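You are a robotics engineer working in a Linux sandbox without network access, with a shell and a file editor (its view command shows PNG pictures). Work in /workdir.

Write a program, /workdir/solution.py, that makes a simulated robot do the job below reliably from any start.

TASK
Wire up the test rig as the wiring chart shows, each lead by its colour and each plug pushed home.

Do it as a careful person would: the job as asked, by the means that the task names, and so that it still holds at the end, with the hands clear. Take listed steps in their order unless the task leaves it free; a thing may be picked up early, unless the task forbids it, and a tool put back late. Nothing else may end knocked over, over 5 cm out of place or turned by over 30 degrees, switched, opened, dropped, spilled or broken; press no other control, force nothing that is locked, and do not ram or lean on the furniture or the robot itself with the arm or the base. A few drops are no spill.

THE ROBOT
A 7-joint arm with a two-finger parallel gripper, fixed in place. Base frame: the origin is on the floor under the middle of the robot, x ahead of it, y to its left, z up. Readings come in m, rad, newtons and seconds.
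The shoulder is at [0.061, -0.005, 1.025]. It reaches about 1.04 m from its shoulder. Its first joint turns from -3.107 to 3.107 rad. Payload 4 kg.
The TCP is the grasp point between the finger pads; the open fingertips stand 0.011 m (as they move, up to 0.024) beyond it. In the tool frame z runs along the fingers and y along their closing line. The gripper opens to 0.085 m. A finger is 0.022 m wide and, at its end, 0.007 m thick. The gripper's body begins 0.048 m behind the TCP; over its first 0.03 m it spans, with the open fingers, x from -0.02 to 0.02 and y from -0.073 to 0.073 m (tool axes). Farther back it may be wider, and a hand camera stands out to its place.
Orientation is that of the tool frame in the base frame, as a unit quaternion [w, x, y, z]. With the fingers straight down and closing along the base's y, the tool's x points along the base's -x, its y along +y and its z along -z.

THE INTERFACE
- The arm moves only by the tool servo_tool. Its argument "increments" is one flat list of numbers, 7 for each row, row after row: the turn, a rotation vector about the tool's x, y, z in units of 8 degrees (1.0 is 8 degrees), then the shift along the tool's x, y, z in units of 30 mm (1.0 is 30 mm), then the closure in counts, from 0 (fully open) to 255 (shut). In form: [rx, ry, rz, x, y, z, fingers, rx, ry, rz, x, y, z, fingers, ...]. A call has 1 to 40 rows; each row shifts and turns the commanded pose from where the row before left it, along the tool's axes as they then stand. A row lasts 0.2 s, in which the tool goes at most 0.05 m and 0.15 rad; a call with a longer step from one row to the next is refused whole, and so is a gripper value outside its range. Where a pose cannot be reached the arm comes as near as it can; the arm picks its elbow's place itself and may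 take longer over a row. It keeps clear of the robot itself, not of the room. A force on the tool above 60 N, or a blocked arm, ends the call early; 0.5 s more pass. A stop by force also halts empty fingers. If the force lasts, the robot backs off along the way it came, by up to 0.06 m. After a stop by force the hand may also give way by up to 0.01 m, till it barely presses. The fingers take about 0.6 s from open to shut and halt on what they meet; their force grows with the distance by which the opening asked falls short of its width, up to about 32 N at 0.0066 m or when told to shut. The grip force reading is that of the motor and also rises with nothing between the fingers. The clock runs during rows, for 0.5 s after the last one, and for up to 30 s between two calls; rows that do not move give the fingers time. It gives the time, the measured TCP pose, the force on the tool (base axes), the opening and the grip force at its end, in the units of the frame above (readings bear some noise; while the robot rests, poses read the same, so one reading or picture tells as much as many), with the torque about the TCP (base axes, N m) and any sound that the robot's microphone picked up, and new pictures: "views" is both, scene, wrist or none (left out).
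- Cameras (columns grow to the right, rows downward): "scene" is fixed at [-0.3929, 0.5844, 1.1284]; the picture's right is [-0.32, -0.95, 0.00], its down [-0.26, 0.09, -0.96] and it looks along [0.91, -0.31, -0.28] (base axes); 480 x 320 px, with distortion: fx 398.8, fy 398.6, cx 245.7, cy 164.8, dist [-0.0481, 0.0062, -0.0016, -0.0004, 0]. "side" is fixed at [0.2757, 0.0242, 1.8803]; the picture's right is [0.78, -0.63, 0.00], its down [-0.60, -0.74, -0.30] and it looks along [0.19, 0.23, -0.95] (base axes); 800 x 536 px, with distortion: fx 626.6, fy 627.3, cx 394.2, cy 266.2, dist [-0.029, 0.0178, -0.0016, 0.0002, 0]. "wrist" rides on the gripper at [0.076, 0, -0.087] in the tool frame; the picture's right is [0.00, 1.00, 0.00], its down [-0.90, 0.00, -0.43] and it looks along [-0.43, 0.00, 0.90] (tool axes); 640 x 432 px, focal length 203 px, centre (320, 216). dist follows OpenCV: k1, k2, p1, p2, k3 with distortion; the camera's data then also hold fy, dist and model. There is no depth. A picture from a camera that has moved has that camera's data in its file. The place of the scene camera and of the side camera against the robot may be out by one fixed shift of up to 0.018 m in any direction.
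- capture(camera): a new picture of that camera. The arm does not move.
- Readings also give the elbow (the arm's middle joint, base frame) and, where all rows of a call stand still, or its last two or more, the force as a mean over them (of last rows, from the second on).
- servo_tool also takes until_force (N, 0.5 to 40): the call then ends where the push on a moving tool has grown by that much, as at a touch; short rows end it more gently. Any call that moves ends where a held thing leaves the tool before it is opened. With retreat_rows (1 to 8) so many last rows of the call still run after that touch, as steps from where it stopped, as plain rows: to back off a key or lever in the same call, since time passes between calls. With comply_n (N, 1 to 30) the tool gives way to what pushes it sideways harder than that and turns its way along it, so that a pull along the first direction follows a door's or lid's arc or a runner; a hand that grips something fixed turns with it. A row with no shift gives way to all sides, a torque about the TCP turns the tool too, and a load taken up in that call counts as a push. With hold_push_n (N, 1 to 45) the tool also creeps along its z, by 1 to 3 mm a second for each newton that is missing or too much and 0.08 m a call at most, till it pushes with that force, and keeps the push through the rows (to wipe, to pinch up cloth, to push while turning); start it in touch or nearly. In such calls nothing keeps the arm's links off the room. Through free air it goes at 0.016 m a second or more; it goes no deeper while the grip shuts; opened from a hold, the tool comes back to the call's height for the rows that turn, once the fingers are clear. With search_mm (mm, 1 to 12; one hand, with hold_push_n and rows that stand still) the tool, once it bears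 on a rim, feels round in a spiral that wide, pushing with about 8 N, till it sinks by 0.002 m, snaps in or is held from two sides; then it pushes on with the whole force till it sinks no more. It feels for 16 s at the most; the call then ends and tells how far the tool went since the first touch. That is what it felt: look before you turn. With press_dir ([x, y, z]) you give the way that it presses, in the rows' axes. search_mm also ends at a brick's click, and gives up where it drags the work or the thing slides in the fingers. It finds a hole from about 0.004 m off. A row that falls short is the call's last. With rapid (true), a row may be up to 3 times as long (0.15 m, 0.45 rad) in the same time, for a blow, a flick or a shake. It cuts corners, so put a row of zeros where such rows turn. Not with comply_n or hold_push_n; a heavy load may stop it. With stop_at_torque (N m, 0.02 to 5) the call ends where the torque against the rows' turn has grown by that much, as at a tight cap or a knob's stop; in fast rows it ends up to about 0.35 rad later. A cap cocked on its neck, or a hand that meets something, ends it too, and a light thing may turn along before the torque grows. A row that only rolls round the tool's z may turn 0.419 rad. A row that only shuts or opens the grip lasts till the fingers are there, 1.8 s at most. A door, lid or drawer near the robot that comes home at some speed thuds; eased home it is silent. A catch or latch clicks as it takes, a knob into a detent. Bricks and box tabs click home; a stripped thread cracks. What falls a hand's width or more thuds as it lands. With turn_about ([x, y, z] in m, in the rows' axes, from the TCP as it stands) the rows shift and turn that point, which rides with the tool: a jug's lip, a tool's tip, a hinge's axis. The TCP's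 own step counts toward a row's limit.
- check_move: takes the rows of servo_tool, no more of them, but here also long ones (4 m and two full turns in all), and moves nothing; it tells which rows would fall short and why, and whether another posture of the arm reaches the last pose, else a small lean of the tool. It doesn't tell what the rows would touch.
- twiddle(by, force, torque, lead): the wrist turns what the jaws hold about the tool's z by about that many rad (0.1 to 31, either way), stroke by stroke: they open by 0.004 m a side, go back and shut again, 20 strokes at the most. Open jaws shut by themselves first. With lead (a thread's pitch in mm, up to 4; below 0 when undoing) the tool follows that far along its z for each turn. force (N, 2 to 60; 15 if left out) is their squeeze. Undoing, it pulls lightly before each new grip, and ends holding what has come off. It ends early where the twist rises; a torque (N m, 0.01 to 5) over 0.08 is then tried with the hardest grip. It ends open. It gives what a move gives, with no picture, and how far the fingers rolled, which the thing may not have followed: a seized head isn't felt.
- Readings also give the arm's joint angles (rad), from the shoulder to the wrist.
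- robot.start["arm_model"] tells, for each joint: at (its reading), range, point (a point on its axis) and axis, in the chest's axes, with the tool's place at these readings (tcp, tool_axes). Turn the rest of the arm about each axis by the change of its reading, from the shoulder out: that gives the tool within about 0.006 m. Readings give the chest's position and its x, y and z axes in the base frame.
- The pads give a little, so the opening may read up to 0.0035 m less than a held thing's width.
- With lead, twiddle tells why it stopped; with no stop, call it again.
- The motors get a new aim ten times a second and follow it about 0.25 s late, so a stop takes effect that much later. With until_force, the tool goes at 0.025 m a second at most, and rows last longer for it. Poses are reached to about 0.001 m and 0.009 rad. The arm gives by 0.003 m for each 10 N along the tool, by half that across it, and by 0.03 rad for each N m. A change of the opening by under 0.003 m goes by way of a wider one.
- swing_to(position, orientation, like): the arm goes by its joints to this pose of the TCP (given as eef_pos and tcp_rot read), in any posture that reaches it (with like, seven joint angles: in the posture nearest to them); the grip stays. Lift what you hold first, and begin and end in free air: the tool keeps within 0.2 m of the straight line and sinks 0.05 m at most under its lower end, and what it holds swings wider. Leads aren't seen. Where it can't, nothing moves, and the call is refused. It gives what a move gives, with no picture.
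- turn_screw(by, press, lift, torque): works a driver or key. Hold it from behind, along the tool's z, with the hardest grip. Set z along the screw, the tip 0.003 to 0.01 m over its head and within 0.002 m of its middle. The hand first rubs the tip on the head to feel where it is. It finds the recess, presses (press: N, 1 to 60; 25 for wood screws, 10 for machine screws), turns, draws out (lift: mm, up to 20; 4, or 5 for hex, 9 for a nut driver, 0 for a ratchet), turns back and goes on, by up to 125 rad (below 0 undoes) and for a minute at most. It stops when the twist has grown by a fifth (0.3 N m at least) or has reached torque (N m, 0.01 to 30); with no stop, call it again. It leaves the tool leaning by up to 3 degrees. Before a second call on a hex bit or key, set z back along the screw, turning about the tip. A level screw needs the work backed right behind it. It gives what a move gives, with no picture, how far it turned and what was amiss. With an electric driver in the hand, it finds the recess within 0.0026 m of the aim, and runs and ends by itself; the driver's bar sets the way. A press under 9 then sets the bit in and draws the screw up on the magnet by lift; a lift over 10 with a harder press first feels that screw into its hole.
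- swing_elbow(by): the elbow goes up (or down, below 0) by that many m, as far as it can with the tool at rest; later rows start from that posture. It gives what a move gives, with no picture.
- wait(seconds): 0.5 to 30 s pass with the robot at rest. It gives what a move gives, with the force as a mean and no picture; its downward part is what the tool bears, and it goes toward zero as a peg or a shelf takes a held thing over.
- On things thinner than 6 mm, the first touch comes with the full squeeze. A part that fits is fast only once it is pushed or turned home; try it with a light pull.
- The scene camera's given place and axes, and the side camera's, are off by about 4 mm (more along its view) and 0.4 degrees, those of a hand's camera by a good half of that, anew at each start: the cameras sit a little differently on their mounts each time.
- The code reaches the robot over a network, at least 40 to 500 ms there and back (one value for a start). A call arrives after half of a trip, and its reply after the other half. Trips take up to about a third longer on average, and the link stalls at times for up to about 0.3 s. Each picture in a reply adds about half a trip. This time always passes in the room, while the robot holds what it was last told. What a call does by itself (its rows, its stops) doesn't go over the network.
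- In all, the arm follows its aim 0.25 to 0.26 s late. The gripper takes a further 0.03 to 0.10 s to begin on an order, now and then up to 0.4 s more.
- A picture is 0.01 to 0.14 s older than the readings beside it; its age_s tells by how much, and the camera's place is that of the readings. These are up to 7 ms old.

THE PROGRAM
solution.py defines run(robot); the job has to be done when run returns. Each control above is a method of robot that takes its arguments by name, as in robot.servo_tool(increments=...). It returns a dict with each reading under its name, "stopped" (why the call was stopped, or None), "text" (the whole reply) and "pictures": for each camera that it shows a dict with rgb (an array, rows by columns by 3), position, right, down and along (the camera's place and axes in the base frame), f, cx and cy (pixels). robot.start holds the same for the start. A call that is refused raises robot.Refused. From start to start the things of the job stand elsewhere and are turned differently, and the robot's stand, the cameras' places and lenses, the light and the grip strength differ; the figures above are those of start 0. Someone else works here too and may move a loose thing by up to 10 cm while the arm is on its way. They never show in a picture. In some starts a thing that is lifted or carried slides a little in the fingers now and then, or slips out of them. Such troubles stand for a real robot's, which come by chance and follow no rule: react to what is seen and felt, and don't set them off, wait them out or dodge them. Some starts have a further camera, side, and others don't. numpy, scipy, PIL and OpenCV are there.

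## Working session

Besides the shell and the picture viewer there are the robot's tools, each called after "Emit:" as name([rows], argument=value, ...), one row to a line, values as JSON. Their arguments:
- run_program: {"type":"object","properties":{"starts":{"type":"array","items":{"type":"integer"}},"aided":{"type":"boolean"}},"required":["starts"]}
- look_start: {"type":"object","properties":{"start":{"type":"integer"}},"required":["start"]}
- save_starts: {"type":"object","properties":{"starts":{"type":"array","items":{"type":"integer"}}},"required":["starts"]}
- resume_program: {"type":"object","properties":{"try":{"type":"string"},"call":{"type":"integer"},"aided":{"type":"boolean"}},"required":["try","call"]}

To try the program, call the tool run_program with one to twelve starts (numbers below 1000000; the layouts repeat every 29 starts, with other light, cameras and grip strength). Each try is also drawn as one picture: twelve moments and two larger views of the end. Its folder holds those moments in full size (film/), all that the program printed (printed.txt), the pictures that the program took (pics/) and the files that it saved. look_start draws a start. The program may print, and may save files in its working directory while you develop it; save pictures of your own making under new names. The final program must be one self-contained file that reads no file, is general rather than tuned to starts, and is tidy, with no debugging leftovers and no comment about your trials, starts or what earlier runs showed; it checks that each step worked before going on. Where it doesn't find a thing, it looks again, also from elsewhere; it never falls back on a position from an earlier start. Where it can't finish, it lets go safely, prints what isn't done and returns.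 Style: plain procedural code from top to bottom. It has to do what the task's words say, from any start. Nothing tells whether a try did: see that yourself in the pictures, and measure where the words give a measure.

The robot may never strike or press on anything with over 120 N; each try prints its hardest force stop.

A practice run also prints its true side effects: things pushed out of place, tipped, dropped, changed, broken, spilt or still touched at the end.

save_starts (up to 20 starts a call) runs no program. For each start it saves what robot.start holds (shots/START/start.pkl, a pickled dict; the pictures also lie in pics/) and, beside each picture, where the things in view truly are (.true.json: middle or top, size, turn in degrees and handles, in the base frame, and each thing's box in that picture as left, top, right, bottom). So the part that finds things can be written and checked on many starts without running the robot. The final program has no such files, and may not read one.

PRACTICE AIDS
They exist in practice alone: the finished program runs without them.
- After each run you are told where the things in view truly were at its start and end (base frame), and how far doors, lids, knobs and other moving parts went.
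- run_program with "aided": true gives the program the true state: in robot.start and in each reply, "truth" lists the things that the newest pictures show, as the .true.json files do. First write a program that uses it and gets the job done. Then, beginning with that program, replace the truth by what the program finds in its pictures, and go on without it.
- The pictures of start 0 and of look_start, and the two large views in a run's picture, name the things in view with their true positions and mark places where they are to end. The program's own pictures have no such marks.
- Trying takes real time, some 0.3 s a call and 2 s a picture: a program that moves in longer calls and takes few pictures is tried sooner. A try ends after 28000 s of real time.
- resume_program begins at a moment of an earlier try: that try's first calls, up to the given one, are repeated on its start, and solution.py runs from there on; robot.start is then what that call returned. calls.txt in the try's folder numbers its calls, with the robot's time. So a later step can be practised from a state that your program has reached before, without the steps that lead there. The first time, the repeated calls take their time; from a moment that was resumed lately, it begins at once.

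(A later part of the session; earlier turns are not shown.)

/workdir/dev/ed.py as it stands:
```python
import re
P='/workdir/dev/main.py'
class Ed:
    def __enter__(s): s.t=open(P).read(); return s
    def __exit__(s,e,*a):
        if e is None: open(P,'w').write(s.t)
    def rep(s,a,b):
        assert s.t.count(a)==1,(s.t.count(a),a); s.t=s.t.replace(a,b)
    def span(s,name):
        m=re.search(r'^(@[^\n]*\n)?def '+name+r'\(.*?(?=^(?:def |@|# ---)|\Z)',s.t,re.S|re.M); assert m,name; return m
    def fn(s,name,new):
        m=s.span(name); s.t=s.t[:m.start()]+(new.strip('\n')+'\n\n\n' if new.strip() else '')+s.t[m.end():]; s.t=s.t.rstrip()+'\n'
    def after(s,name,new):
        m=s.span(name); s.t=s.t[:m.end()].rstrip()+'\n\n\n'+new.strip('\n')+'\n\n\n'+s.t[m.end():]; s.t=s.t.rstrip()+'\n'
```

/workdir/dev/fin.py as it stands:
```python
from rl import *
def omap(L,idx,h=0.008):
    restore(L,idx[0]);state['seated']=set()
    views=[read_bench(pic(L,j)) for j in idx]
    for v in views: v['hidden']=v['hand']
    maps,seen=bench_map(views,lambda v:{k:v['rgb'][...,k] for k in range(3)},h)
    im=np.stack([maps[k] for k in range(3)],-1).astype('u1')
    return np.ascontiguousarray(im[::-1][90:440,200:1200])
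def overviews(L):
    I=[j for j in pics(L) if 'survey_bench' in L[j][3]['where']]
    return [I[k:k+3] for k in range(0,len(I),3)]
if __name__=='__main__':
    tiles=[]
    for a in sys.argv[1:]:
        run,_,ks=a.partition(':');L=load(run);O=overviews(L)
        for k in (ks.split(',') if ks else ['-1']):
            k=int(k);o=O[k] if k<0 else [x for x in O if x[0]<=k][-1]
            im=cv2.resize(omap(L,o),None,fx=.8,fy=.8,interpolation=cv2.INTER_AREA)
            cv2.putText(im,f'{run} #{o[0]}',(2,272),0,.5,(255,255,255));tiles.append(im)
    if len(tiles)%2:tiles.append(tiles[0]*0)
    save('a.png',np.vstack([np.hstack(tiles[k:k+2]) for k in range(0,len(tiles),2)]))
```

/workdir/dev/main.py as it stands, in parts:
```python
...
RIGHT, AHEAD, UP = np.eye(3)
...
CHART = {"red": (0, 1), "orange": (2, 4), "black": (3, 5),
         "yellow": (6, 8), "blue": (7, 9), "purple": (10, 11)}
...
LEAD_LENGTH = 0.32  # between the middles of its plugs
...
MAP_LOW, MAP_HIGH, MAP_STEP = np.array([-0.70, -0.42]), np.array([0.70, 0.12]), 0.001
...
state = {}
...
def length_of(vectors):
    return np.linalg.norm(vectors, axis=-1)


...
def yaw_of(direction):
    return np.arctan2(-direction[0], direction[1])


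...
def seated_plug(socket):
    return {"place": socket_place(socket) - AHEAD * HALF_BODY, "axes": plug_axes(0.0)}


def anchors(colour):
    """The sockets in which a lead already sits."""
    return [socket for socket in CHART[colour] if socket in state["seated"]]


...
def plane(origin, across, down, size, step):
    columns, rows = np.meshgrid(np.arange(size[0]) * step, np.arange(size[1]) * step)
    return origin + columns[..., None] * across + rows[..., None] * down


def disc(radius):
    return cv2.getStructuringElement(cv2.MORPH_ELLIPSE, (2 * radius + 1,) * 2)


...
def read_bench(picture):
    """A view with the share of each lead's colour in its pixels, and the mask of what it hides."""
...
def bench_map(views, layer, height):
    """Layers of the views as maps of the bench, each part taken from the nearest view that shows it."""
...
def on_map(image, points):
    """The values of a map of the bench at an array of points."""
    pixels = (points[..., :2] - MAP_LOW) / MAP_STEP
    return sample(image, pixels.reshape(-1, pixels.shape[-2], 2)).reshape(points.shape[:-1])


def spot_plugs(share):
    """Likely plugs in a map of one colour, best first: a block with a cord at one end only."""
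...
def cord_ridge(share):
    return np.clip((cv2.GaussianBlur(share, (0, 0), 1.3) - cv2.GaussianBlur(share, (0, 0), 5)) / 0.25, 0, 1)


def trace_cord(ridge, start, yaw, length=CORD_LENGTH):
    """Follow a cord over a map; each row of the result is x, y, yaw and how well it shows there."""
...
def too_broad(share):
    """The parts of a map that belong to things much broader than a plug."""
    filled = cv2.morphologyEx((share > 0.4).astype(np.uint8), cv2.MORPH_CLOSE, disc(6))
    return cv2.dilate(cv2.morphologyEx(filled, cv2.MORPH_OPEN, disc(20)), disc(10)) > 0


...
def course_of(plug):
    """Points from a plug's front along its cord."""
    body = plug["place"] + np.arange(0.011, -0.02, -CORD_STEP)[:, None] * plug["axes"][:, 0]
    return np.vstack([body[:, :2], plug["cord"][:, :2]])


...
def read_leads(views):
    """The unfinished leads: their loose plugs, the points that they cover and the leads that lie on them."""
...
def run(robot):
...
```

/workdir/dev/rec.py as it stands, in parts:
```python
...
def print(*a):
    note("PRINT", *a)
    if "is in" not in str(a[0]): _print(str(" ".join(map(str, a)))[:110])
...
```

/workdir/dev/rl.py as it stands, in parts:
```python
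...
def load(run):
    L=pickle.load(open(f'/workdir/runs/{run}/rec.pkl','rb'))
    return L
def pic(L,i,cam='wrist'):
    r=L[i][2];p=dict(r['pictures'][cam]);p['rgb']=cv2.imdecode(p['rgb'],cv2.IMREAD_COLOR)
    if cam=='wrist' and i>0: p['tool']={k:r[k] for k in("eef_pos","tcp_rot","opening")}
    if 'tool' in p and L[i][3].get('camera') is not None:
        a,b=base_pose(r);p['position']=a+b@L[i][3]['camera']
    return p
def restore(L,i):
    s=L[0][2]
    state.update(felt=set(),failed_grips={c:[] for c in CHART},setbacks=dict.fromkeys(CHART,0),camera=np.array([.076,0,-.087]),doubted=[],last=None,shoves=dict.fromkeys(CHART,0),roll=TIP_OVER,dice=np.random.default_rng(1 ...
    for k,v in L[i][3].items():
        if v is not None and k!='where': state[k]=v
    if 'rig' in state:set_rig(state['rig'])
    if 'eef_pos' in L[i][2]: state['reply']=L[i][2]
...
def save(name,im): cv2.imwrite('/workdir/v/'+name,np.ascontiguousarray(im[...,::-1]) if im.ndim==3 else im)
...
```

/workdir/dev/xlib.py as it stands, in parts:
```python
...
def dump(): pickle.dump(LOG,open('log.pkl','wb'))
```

View /workdir/v/a.png

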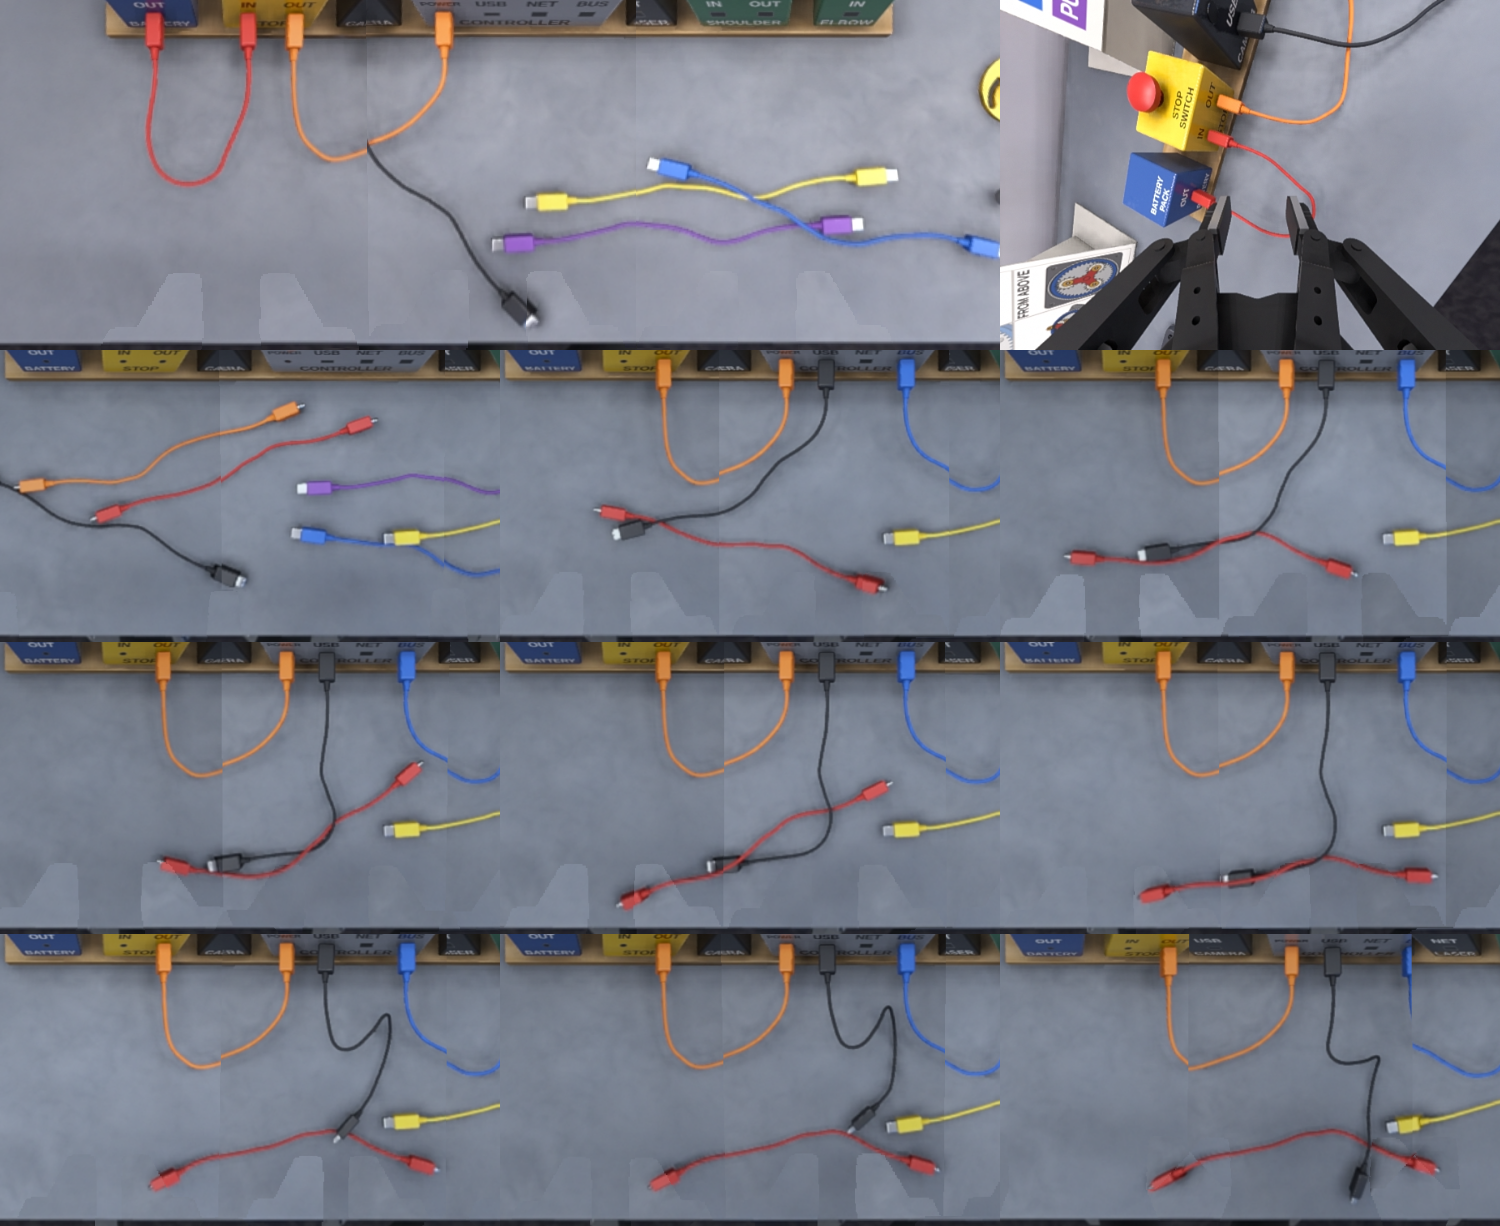

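```bash
cd /workdir/dev; cat > cache.py <<'E'
"""cache the share maps of all surveys: /tmp/cache/run_idx.pkl"""
from fin import *
import glob,os
from multiprocessing import Pool
os.makedirs('/tmp/cache',exist_ok=True)
def job(run):
    L=load(run);O=overviews(L)
    for o in O[:26]:
        f=f'/tmp/cache/{run[:3]}_{run[9:]}_{o[0]:03d}.pkl'
        if os.path.exists(f) or len(o)<3: continue
        restore(L,o[-1]);views=[read_bench(pic(L,j)) for j in o]
        m,seen=bench_map(views,lambda v:{**v['share'],'value':v['value'],**{k:v['rgb'][...,k] for k in range(3)}},0.008)
        rgb=np.stack([m.pop(k) for k in range(3)],-1).astype('u1')
        pickle.dump({'maps':{k:cv2.imencode('.png',np.clip(v*(100 if k=='value' else 255),0,255).astype('u1'))[1] for k,v in m.items()},'rgb':cv2.imencode('.jpg',rgb)[1],'seated':state['seated'],'socket_x':state['socket_x']},open(f,'wb'))
def get(f):
    d=pickle.load(open(f,'rb'));state.update(seated=d['seated'],socket_x=d['socket_x'],doubted=[])
    m={k:cv2.imdecode(v,0).astype('f4')/(100 if k=='value' else 255) for k,v in d['maps'].items()}
    return m,cv2.imdecode(d['rgb'],1)
if __name__=='__main__':
    Pool(2).map(job,[p.split('/')[-1] for a in sys.argv[1:] for p in glob.glob(f'../runs/{a}_*')],1)
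E
time python3 cache.py 014 015; ls /tmp/cache | wc -l
```

```text
382
real	2m17.236s
user	4m24.233s
sys	0m3.416s
```

```bash
cd /workdir/dev; cat > b1.py <<'E'
from cache import *
def job(f):
    m,rgb=get(f)
    if len(anchors('black'))==2: return []
    share=m['black'];ridge=cord_ridge(share)
    sh=np.maximum(share,0.8*cv2.morphologyEx(share,cv2.MORPH_CLOSE,disc(6)));out=[]
    dark=cv2.erode(np.where(m['value']>0.02,m['value'],1).astype('f4'),disc(1))
    for plug in spot_plugs(sh)[:8]:
        along=plug['axes'][:,0]
        cord=trace_cord(ridge,plug['place']-along*.025,yaw_of(-along));beyond=trace_cord(ridge,plug['place']+along*.022,yaw_of(along),.05)
        merit=plug['score']+cord[:30,3].mean()-.6*max(beyond[1:,3].mean()-.4,0)
        if merit>1.2:
            d=on_map(dark,cord[:20,:2]);x,y=((plug['place'][:2]-MAP_LOW)/MAP_STEP).astype(int)
            crop=np.pad(rgb,((50,50),(50,50),(0,0)))[y+10:y+90,x+10:x+90][::-1].copy()
            out.append((f[11:-4],plug['place'][:2],merit,plug['score'],cord[:30,3].mean(),np.median(d),np.mean(d),crop,len(anchors('black'))))
    return out
R=Pool(2).map(job,sorted(glob.glob('/tmp/cache/*.pkl')))
pickle.dump(R,open('/tmp/b1.pkl','wb'))
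E
time python3 b1.py; cat > b2.py <<'E'
from rl import *
R=sum(pickle.load(open('/tmp/b1.pkl','rb')),[])
im=np.full((500,900,3),255,'u1')
for r in R: cv2.circle(im,(int((r[2]-1.2)*600),int(r[5]*500)),2,(255,0,0) if r[1][1]>-.05 else (0,0,0) if r[1][1]>-.305 else (0,160,0),-1)
for v in (1.4,1.6,1.8,2,2.2,2.4): cv2.putText(im,str(v),(int((v-1.2)*600),495),0,.4,(0,0,255))
for v in (.2,.4,.6,.8): cv2.putText(im,str(v),(0,int(v*500)),0,.4,(0,0,255))
save('a.png',im);print(len(R))
E
python3 b2.py
```

```text
1871
real	0m45.042s
user	1m19.832s
sys	0m8.667s
```

View /workdir/v/a.png

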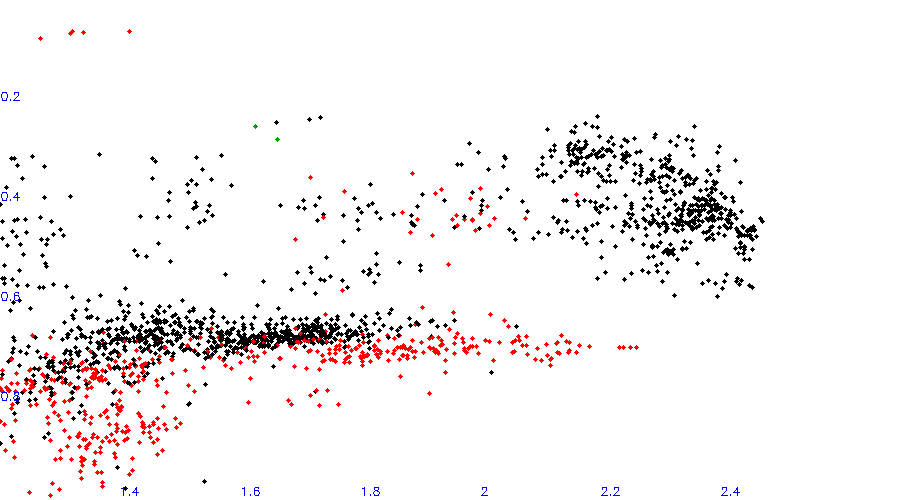

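```bash
cd /workdir/dev; cat > b2.py <<'E'
from rl import *
R=sum(pickle.load(open('/tmp/b1.pkl','rb')),[])
S=sorted([r for r in R if r[5]<.61 and 1.55<r[2]<2.08],key=lambda r:r[2])
print(len(S));T=[]
for r in S[::max(1,len(S)//100)][:112]:
    c=r[7].copy();cv2.putText(c,f'{r[2]:.2f} {r[5]:.2f}',(0,9),0,.32,(255,255,0));cv2.putText(c,r[0][4:],(0,77),0,.32,(255,255,255));T.append(c)
while len(T)%14:T.append(T[0]*0)
save('a.png',np.vstack([np.hstack(T[k:k+14]) for k in range(0,len(T),14)]))
E
python3 b2.py
```

```text
111
```

View /workdir/v/a.png

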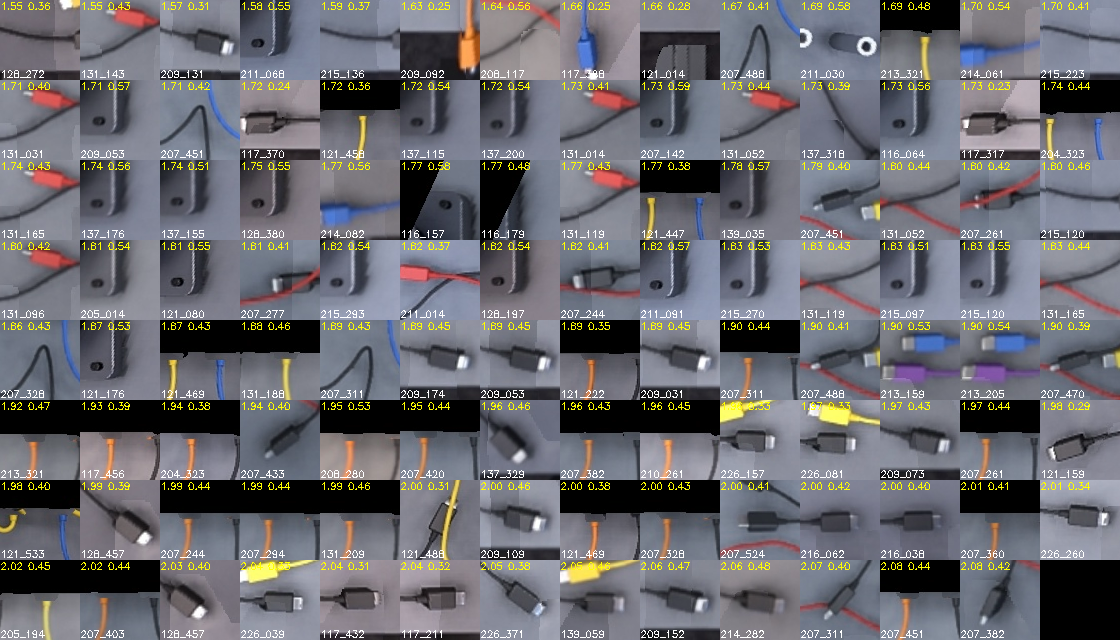

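```bash
cd /workdir/dev; python3 - <<'E'
t=open('b1.py').read()
t=t.replace("len(anchors('black'))))","len(anchors('black')),np.percentile(on_map(np.where(m['value']>0.02,m['value'],1).astype('f4'),plug['place']+np.array([(a,b,0) for a in range(-24,15,2) for b in range(-10,11,2)])/1000@plug['axes'].T),15)))")
open('b1.py','w').write(t)
E
python3 b1.py; cat > b2.py <<'E'
from rl import *
R=sum(pickle.load(open('/tmp/b1.pkl','rb')),[])
f=lambda r:r[2]-3*max(r[5]-.52,0)-4*max(r[9]-.5,0)
im=np.full((400,800,3),255,'u1')
for r in R: cv2.circle(im,(int((r[2]-1.2)*600),int(r[9]*450)),2,(255,0,0) if r[1][1]>-.05 else (0,160,0) if abs(r[1][0])>.5 or r[1][1]<-.305 else (0,0,255) if r[5]>.61 else (0,0,0),-1)
for v in (1.4,1.6,1.8,2,2.2,2.4): cv2.putText(im,str(v),(int((v-1.2)*600),395),0,.4,(0,0,255))
for v in (.2,.4,.6,.8): cv2.putText(im,str(v),(0,int(v*450)),0,.4,(0,0,255))
S=sorted([r for r in R if 1.3<f(r)<1.9],key=f);print(len(S));T=[]
for r in S[::max(1,len(S)//50)][:60]:
    c=r[7].copy();cv2.putText(c,f'{f(r):.2f} {r[9]:.2f}',(0,9),0,.32,(255,255,0));cv2.putText(c,f'{r[1][0]:.2f} {r[1][1]:.2f}',(0,77),0,.32,(255,255,255));T.append(c)
while len(T)%10:T.append(T[0]*0)
save('a.png',np.vstack([im]+[np.hstack(T[k:k+10]) for k in range(0,len(T),10)]))
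print([(r[2].round(2),r[1].round(3),round(r[5],2),round(r[9],2)) for r in R if r[0]=='015_209_196'])
E
python3 b2.py
```

```text
120
[(np.float64(1.69), array([ 0.564, -0.176]), np.float32(0.69), np.float32(0.57)), (np.float64(1.86), array([ 0.502, -0.168]), np.float32(0.66), np.float32(0.57)), (np.float64(1.57), array([-0.226, -0.024]), np.float32(0.72), np.float32(0.65)), (np.float64(1.25), array([ 0.625, -0.183]), np.float32(0.31), np.float32(0.62)), (np.float64(1.69), array([-0.258, -0.025]), np.float32(0.68), np.float32(0.68))]
```

View /workdir/v/a.png

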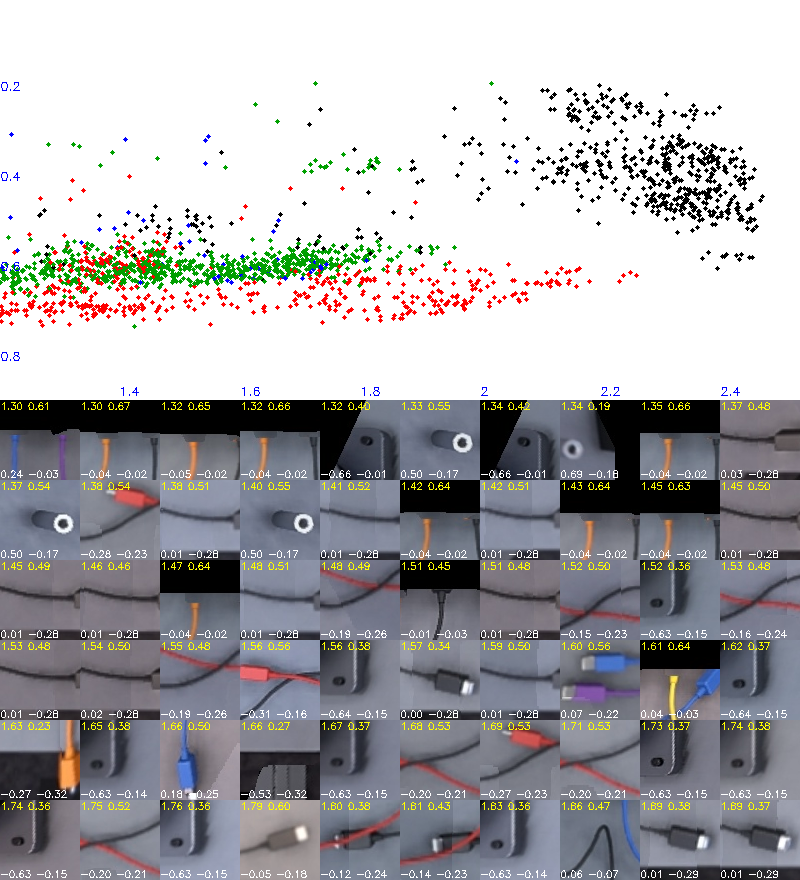

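```bash
cd /workdir/dev; cat > e5.py <<'E'
from ed import Ed
with Ed() as e:
    e.fn("loose_plugs", '''
def paleness(plug, cord, brightness):
    """How much too pale a supposed black plug and its cord are; shadows are paler than the real thing."""
    body = plug["place"] + plane(np.array([-0.024, -0.01, 0]), RIGHT, AHEAD, (20, 11), 0.002) @ plug["axes"].T
    return (4 * max(np.percentile(on_map(brightness, body), 15) - 0.5, 0)
            + 3 * max(np.median(on_map(cv2.erode(brightness, disc(1)), cord[:20])) - 0.52, 0))


def loose_plugs(colour, share, brightness):
    """The plugs of a lead that lie on the bench, each with the course of its cord."""
    ridge, plugs = cord_ridge(share), []
    if colour == "black":
        share = np.maximum(share, 0.8 * cv2.morphologyEx(share, cv2.MORPH_CLOSE, disc(6)))
    for plug in spot_plugs(share)[:14]:
        along = plug["axes"][:, 0]
        cord = trace_cord(ridge, plug["place"] - along * 0.025, yaw_of(-along))
        beyond = trace_cord(ridge, plug["place"] + along * 0.022, yaw_of(along), 0.05)
        merit = plug["score"] + cord[:30, 3].mean() - 0.6 * max(beyond[1:, 3].mean() - 0.4, 0)
        merit -= 0.15 * sum(length_of(plug["place"] - place) < 0.012 for place in state["doubted"])
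        if colour == "black":
            merit -= 0.15 + paleness(plug, cord, brightness) + 5 * max(abs(plug["place"][0]) - 0.53, 0)
        plugs.append({**plug, "colour": colour, "cord": cord, "merit": merit})
    ends = [seated_plug(socket) for socket in anchors(colour)]
    for plug in sorted(plugs, key=lambda plug: -plug["merit"]):
        if plug["merit"] > 1.55 and all(length_of(plug["place"] - end["place"]) < LEAD_LENGTH + 0.03 for end in ends):
            ends.append(plug)
    return ends[len(anchors(colour)):2]
''')
    e.fn("hidden_by", '''
def hidden_by(course, share, other_share):
    """The points of a course at which another lead's colour takes up most of its width."""
    ways = np.diff(course, axis=0)[:, None]
    steps = course[:-1, None] + ways * np.linspace(0, 1, 6)[:, None]
    across = (ways / length_of(ways)[..., None])[..., ::-1] * (1, -1)
    widths = sum(on_map(share, steps + across * offset) for offset in np.linspace(-0.006, 0.006, 13))
    full = np.where(np.arange(len(widths))[:, None] < 4, 18, np.median(widths))  # the body comes first
    return steps[(widths < 0.45 * full) & (on_map(cv2.dilate(other_share, disc(3)), steps) > 0.6)]
''')
    e.rep('''    shares, _ = bench_map(views, lambda view: view["share"], 0.008)
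    shares = {colour: share if colour == "black" else share * ~too_broad(share) for colour, share in shares.items()}
''','''    maps, shown = bench_map(views, lambda view: {**view["share"], "value": view["value"]}, 0.008)
    shares = {colour: maps[colour] * ~too_broad(maps[colour]) for colour in CHART}
''')
    e.rep('''plugs = loose_plugs(colour, shares[colour])''','''plugs = loose_plugs(colour, shares[colour], maps["value"] + ~shown)''')
E
python3 e5.py; cat > b3.py <<'E'
from cache import *
def job(f):
    m,rgb=get(f);M.bench_map=lambda *a:(m,m['value']>0.02)
    leads=read_leads(None)
    return f,{c:{'n':len(l['plugs']),'need':2-len(anchors(c)),'under':l['under'],'courses':[course_of(p) for p in l['plugs']],'pts':l['points'],'merit':[p['merit'] for p in l['plugs']]} for c,l in leads.items()}
R=Pool(2).map(job,sorted(glob.glob('/tmp/cache/*.pkl')))
pickle.dump(R,open('/tmp/b3.pkl','wb'))
for f,l in R:
    miss=[c for c in l if l[c]['n']<l[c]['need']]
    if miss: print(f[11:-4],*miss,end='; ')
E
time python3 b3.py
```

```text
014_117_317 black; 014_117_406 black; 014_121_311 blue; 014_121_447 black; 014_121_458 black; 014_121_469 black; 014_121_533 black; 014_137_318 black; 014_139_098 black; 014_139_121 black; 015_207_294 black; 015_207_347 black; 015_207_360 black; 015_207_420 black; 015_208_162 orange; 015_209_092 black; 015_209_131 black; 015_209_196 black; 015_214_306 black; 015_214_320 black; 015_214_330 black; 015_226_105 black; 015_226_132 black; 015_226_234 black; 015_226_357 black; 
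real	2m4.524s
user	3m54.631s
sys	0m11.504s
```

```bash
cd /workdir/dev; cat > b4.py <<'E'
from cache import *
T=[]
for n in sys.argv[1:]:
    m,rgb=get(f'/tmp/cache/{n}.pkl')
    b=(m['black']*~too_broad(m['black'])*255).astype('u1')
    a=rgb[80:280,350:800][::-1];b=cv2.cvtColor(b[80:280,350:800][::-1].copy(),cv2.COLOR_GRAY2RGB)
    im=np.hstack([a,b]);cv2.putText(im,n,(0,12),0,.45,(255,255,0));T.append(cv2.resize(im,None,fx=.85,fy=.85,interpolation=cv2.INTER_AREA))
save('a.png',np.vstack([np.hstack(T[k:k+2]) for k in range(0,len(T),2)]))
E
python3 b4.py 014_117_317 014_137_318 014_139_098 015_209_131 015_209_196 015_214_306 015_226_105 015_226_234 015_226_357 015_214_330
```

```text
(no output)
```

View /workdir/v/a.png

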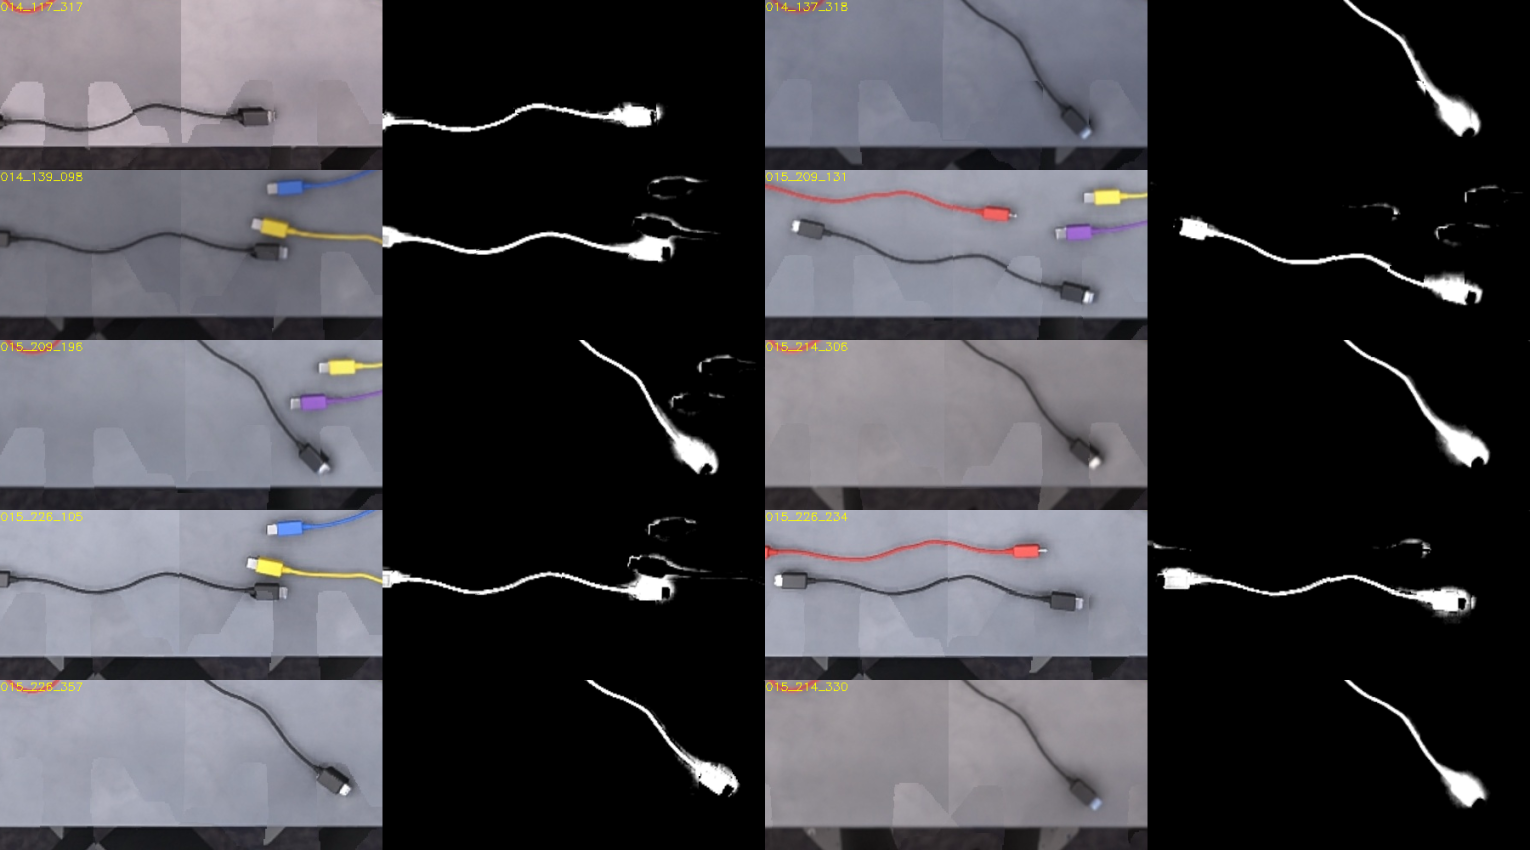

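```bash
cd /workdir/dev; cat > e5.py <<'E'
from ed import Ed
with Ed() as e:
    e.rep('''    ridge, plugs = cord_ridge(share), []
    if colour == "black":
        share = np.maximum(share, 0.8 * cv2.morphologyEx(share, cv2.MORPH_CLOSE, disc(6)))
    for plug in spot_plugs(share)[:14]:
''','''    ridge, layers, plugs = cord_ridge(share), [share], []
    if colour == "black":  # tried at several levels, for its shadow swells it and its gloss hollows it
        layers = [share * np.clip((level - brightness) / 0.12, 0, 1) for level in (1.0, 0.7, 0.58)]
        layers = [np.maximum(layer, 0.8 * cv2.morphologyEx(layer, cv2.MORPH_CLOSE, disc(6))) for layer in layers]
    for plug in [plug for layer in layers for plug in spot_plugs(layer)[:8]]:
''')
    e.rep('''        if plug["merit"] > 1.55 and all(length_of(plug["place"] - end["place"]) < LEAD_LENGTH + 0.03 for end in ends):
''','''        spans = [length_of(plug["place"] - end["place"]) for end in ends]
        if plug["merit"] > 1.55 and all(0.02 < span < LEAD_LENGTH + 0.03 for span in spans):
''')
    e.rep("np.array([x, -0.12, 0.31])","np.array([x, -0.155, 0.31])")
E
python3 e5.py; time python3 b3.py; cat > b5.py <<'E'
from cache import *
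R=pickle.load(open('/tmp/b3.pkl','rb'));T=[];seen=set()
print(np.percentile([m for f,l in R if 'black' in l for m in l['black']['merit']],[0,1,3,10,50]))
for f,l in R:
    for a,b in itertools.combinations(l,2):
        if not len(l[a]['pts']) or not len(l[b]['pts']): continue
        d=np.linalg.norm(l[a]['pts'][:,None]-l[b]['pts'],axis=-1)
        ua,ub=b in l[a]['under'],a in l[b]['under']
        if d.min()<0.0042 or ua or ub:
            p=l[a]['under'][b].mean(0) if ua else l[b]['under'][a].mean(0) if ub else l[a]['pts'][d.min(1).argmin()]
            key=(f[11:18],a,b,ua,ub,*np.round(p/.04))
            if key in seen: continue
            seen.add(key);m,rgb=get(f);x,y=((p-MAP_LOW)/MAP_STEP).astype(int)
            c=cv2.resize(rgb[y-25:y+25,x-40:x+40][::-1],None,fx=2,fy=2,interpolation=cv2.INTER_CUBIC)
            cv2.putText(c,'both' if ua and ub else f'top {b}' if ua else f'top {a}' if ub else 'none',(0,11),0,.42,(255,255,255));cv2.putText(c,f[15:-4],(0,97),0,.35,(255,255,255));T.append(c)
print(len(T));T=T[:80]
while len(T)%10:T.append(T[0]*0)
save('a.png',np.vstack([np.hstack(T[k:k+10]) for k in range(0,len(T),10)]))
E
python3 b5.py
```

```text
014_117_406 black; 014_121_311 blue; 015_208_162 orange; [1.614 1.697 1.872 2.048 2.216]
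51
real	2m24.955s
user	4m31.602s
sys	0m13.512s
```

```bash
cd /workdir; ls dev; wc -l dev/main.py
```

```text
b1.py
b2.py
b3.py
b4.py
b5.py
ba.py
build.sh
cache.py
cam.py
chart.py
coarse.py
e1.py
e2.py
e3.py
e4.py
e5.py
ed.py
fin.py
k1.py
k2.py
k3.py
k4.py
k5.py
k6.py
lay.pkl
lay.py
lay2.py
m1.py
m2.py
m3.py
m4.py
main.py
main_v0.py
main_v1.py
main_v2.py
main_v3.py
nt.sh
p1.py
p2.py
rec.py
res.py
rigs.pkl
rl.py
s1.py
s2.py
s3.py
stat.py
t1.py
t2.py
t3.py
t4.py
x1.py
x2.py
x3.py
xlib.py
1513 dev/main.py
```

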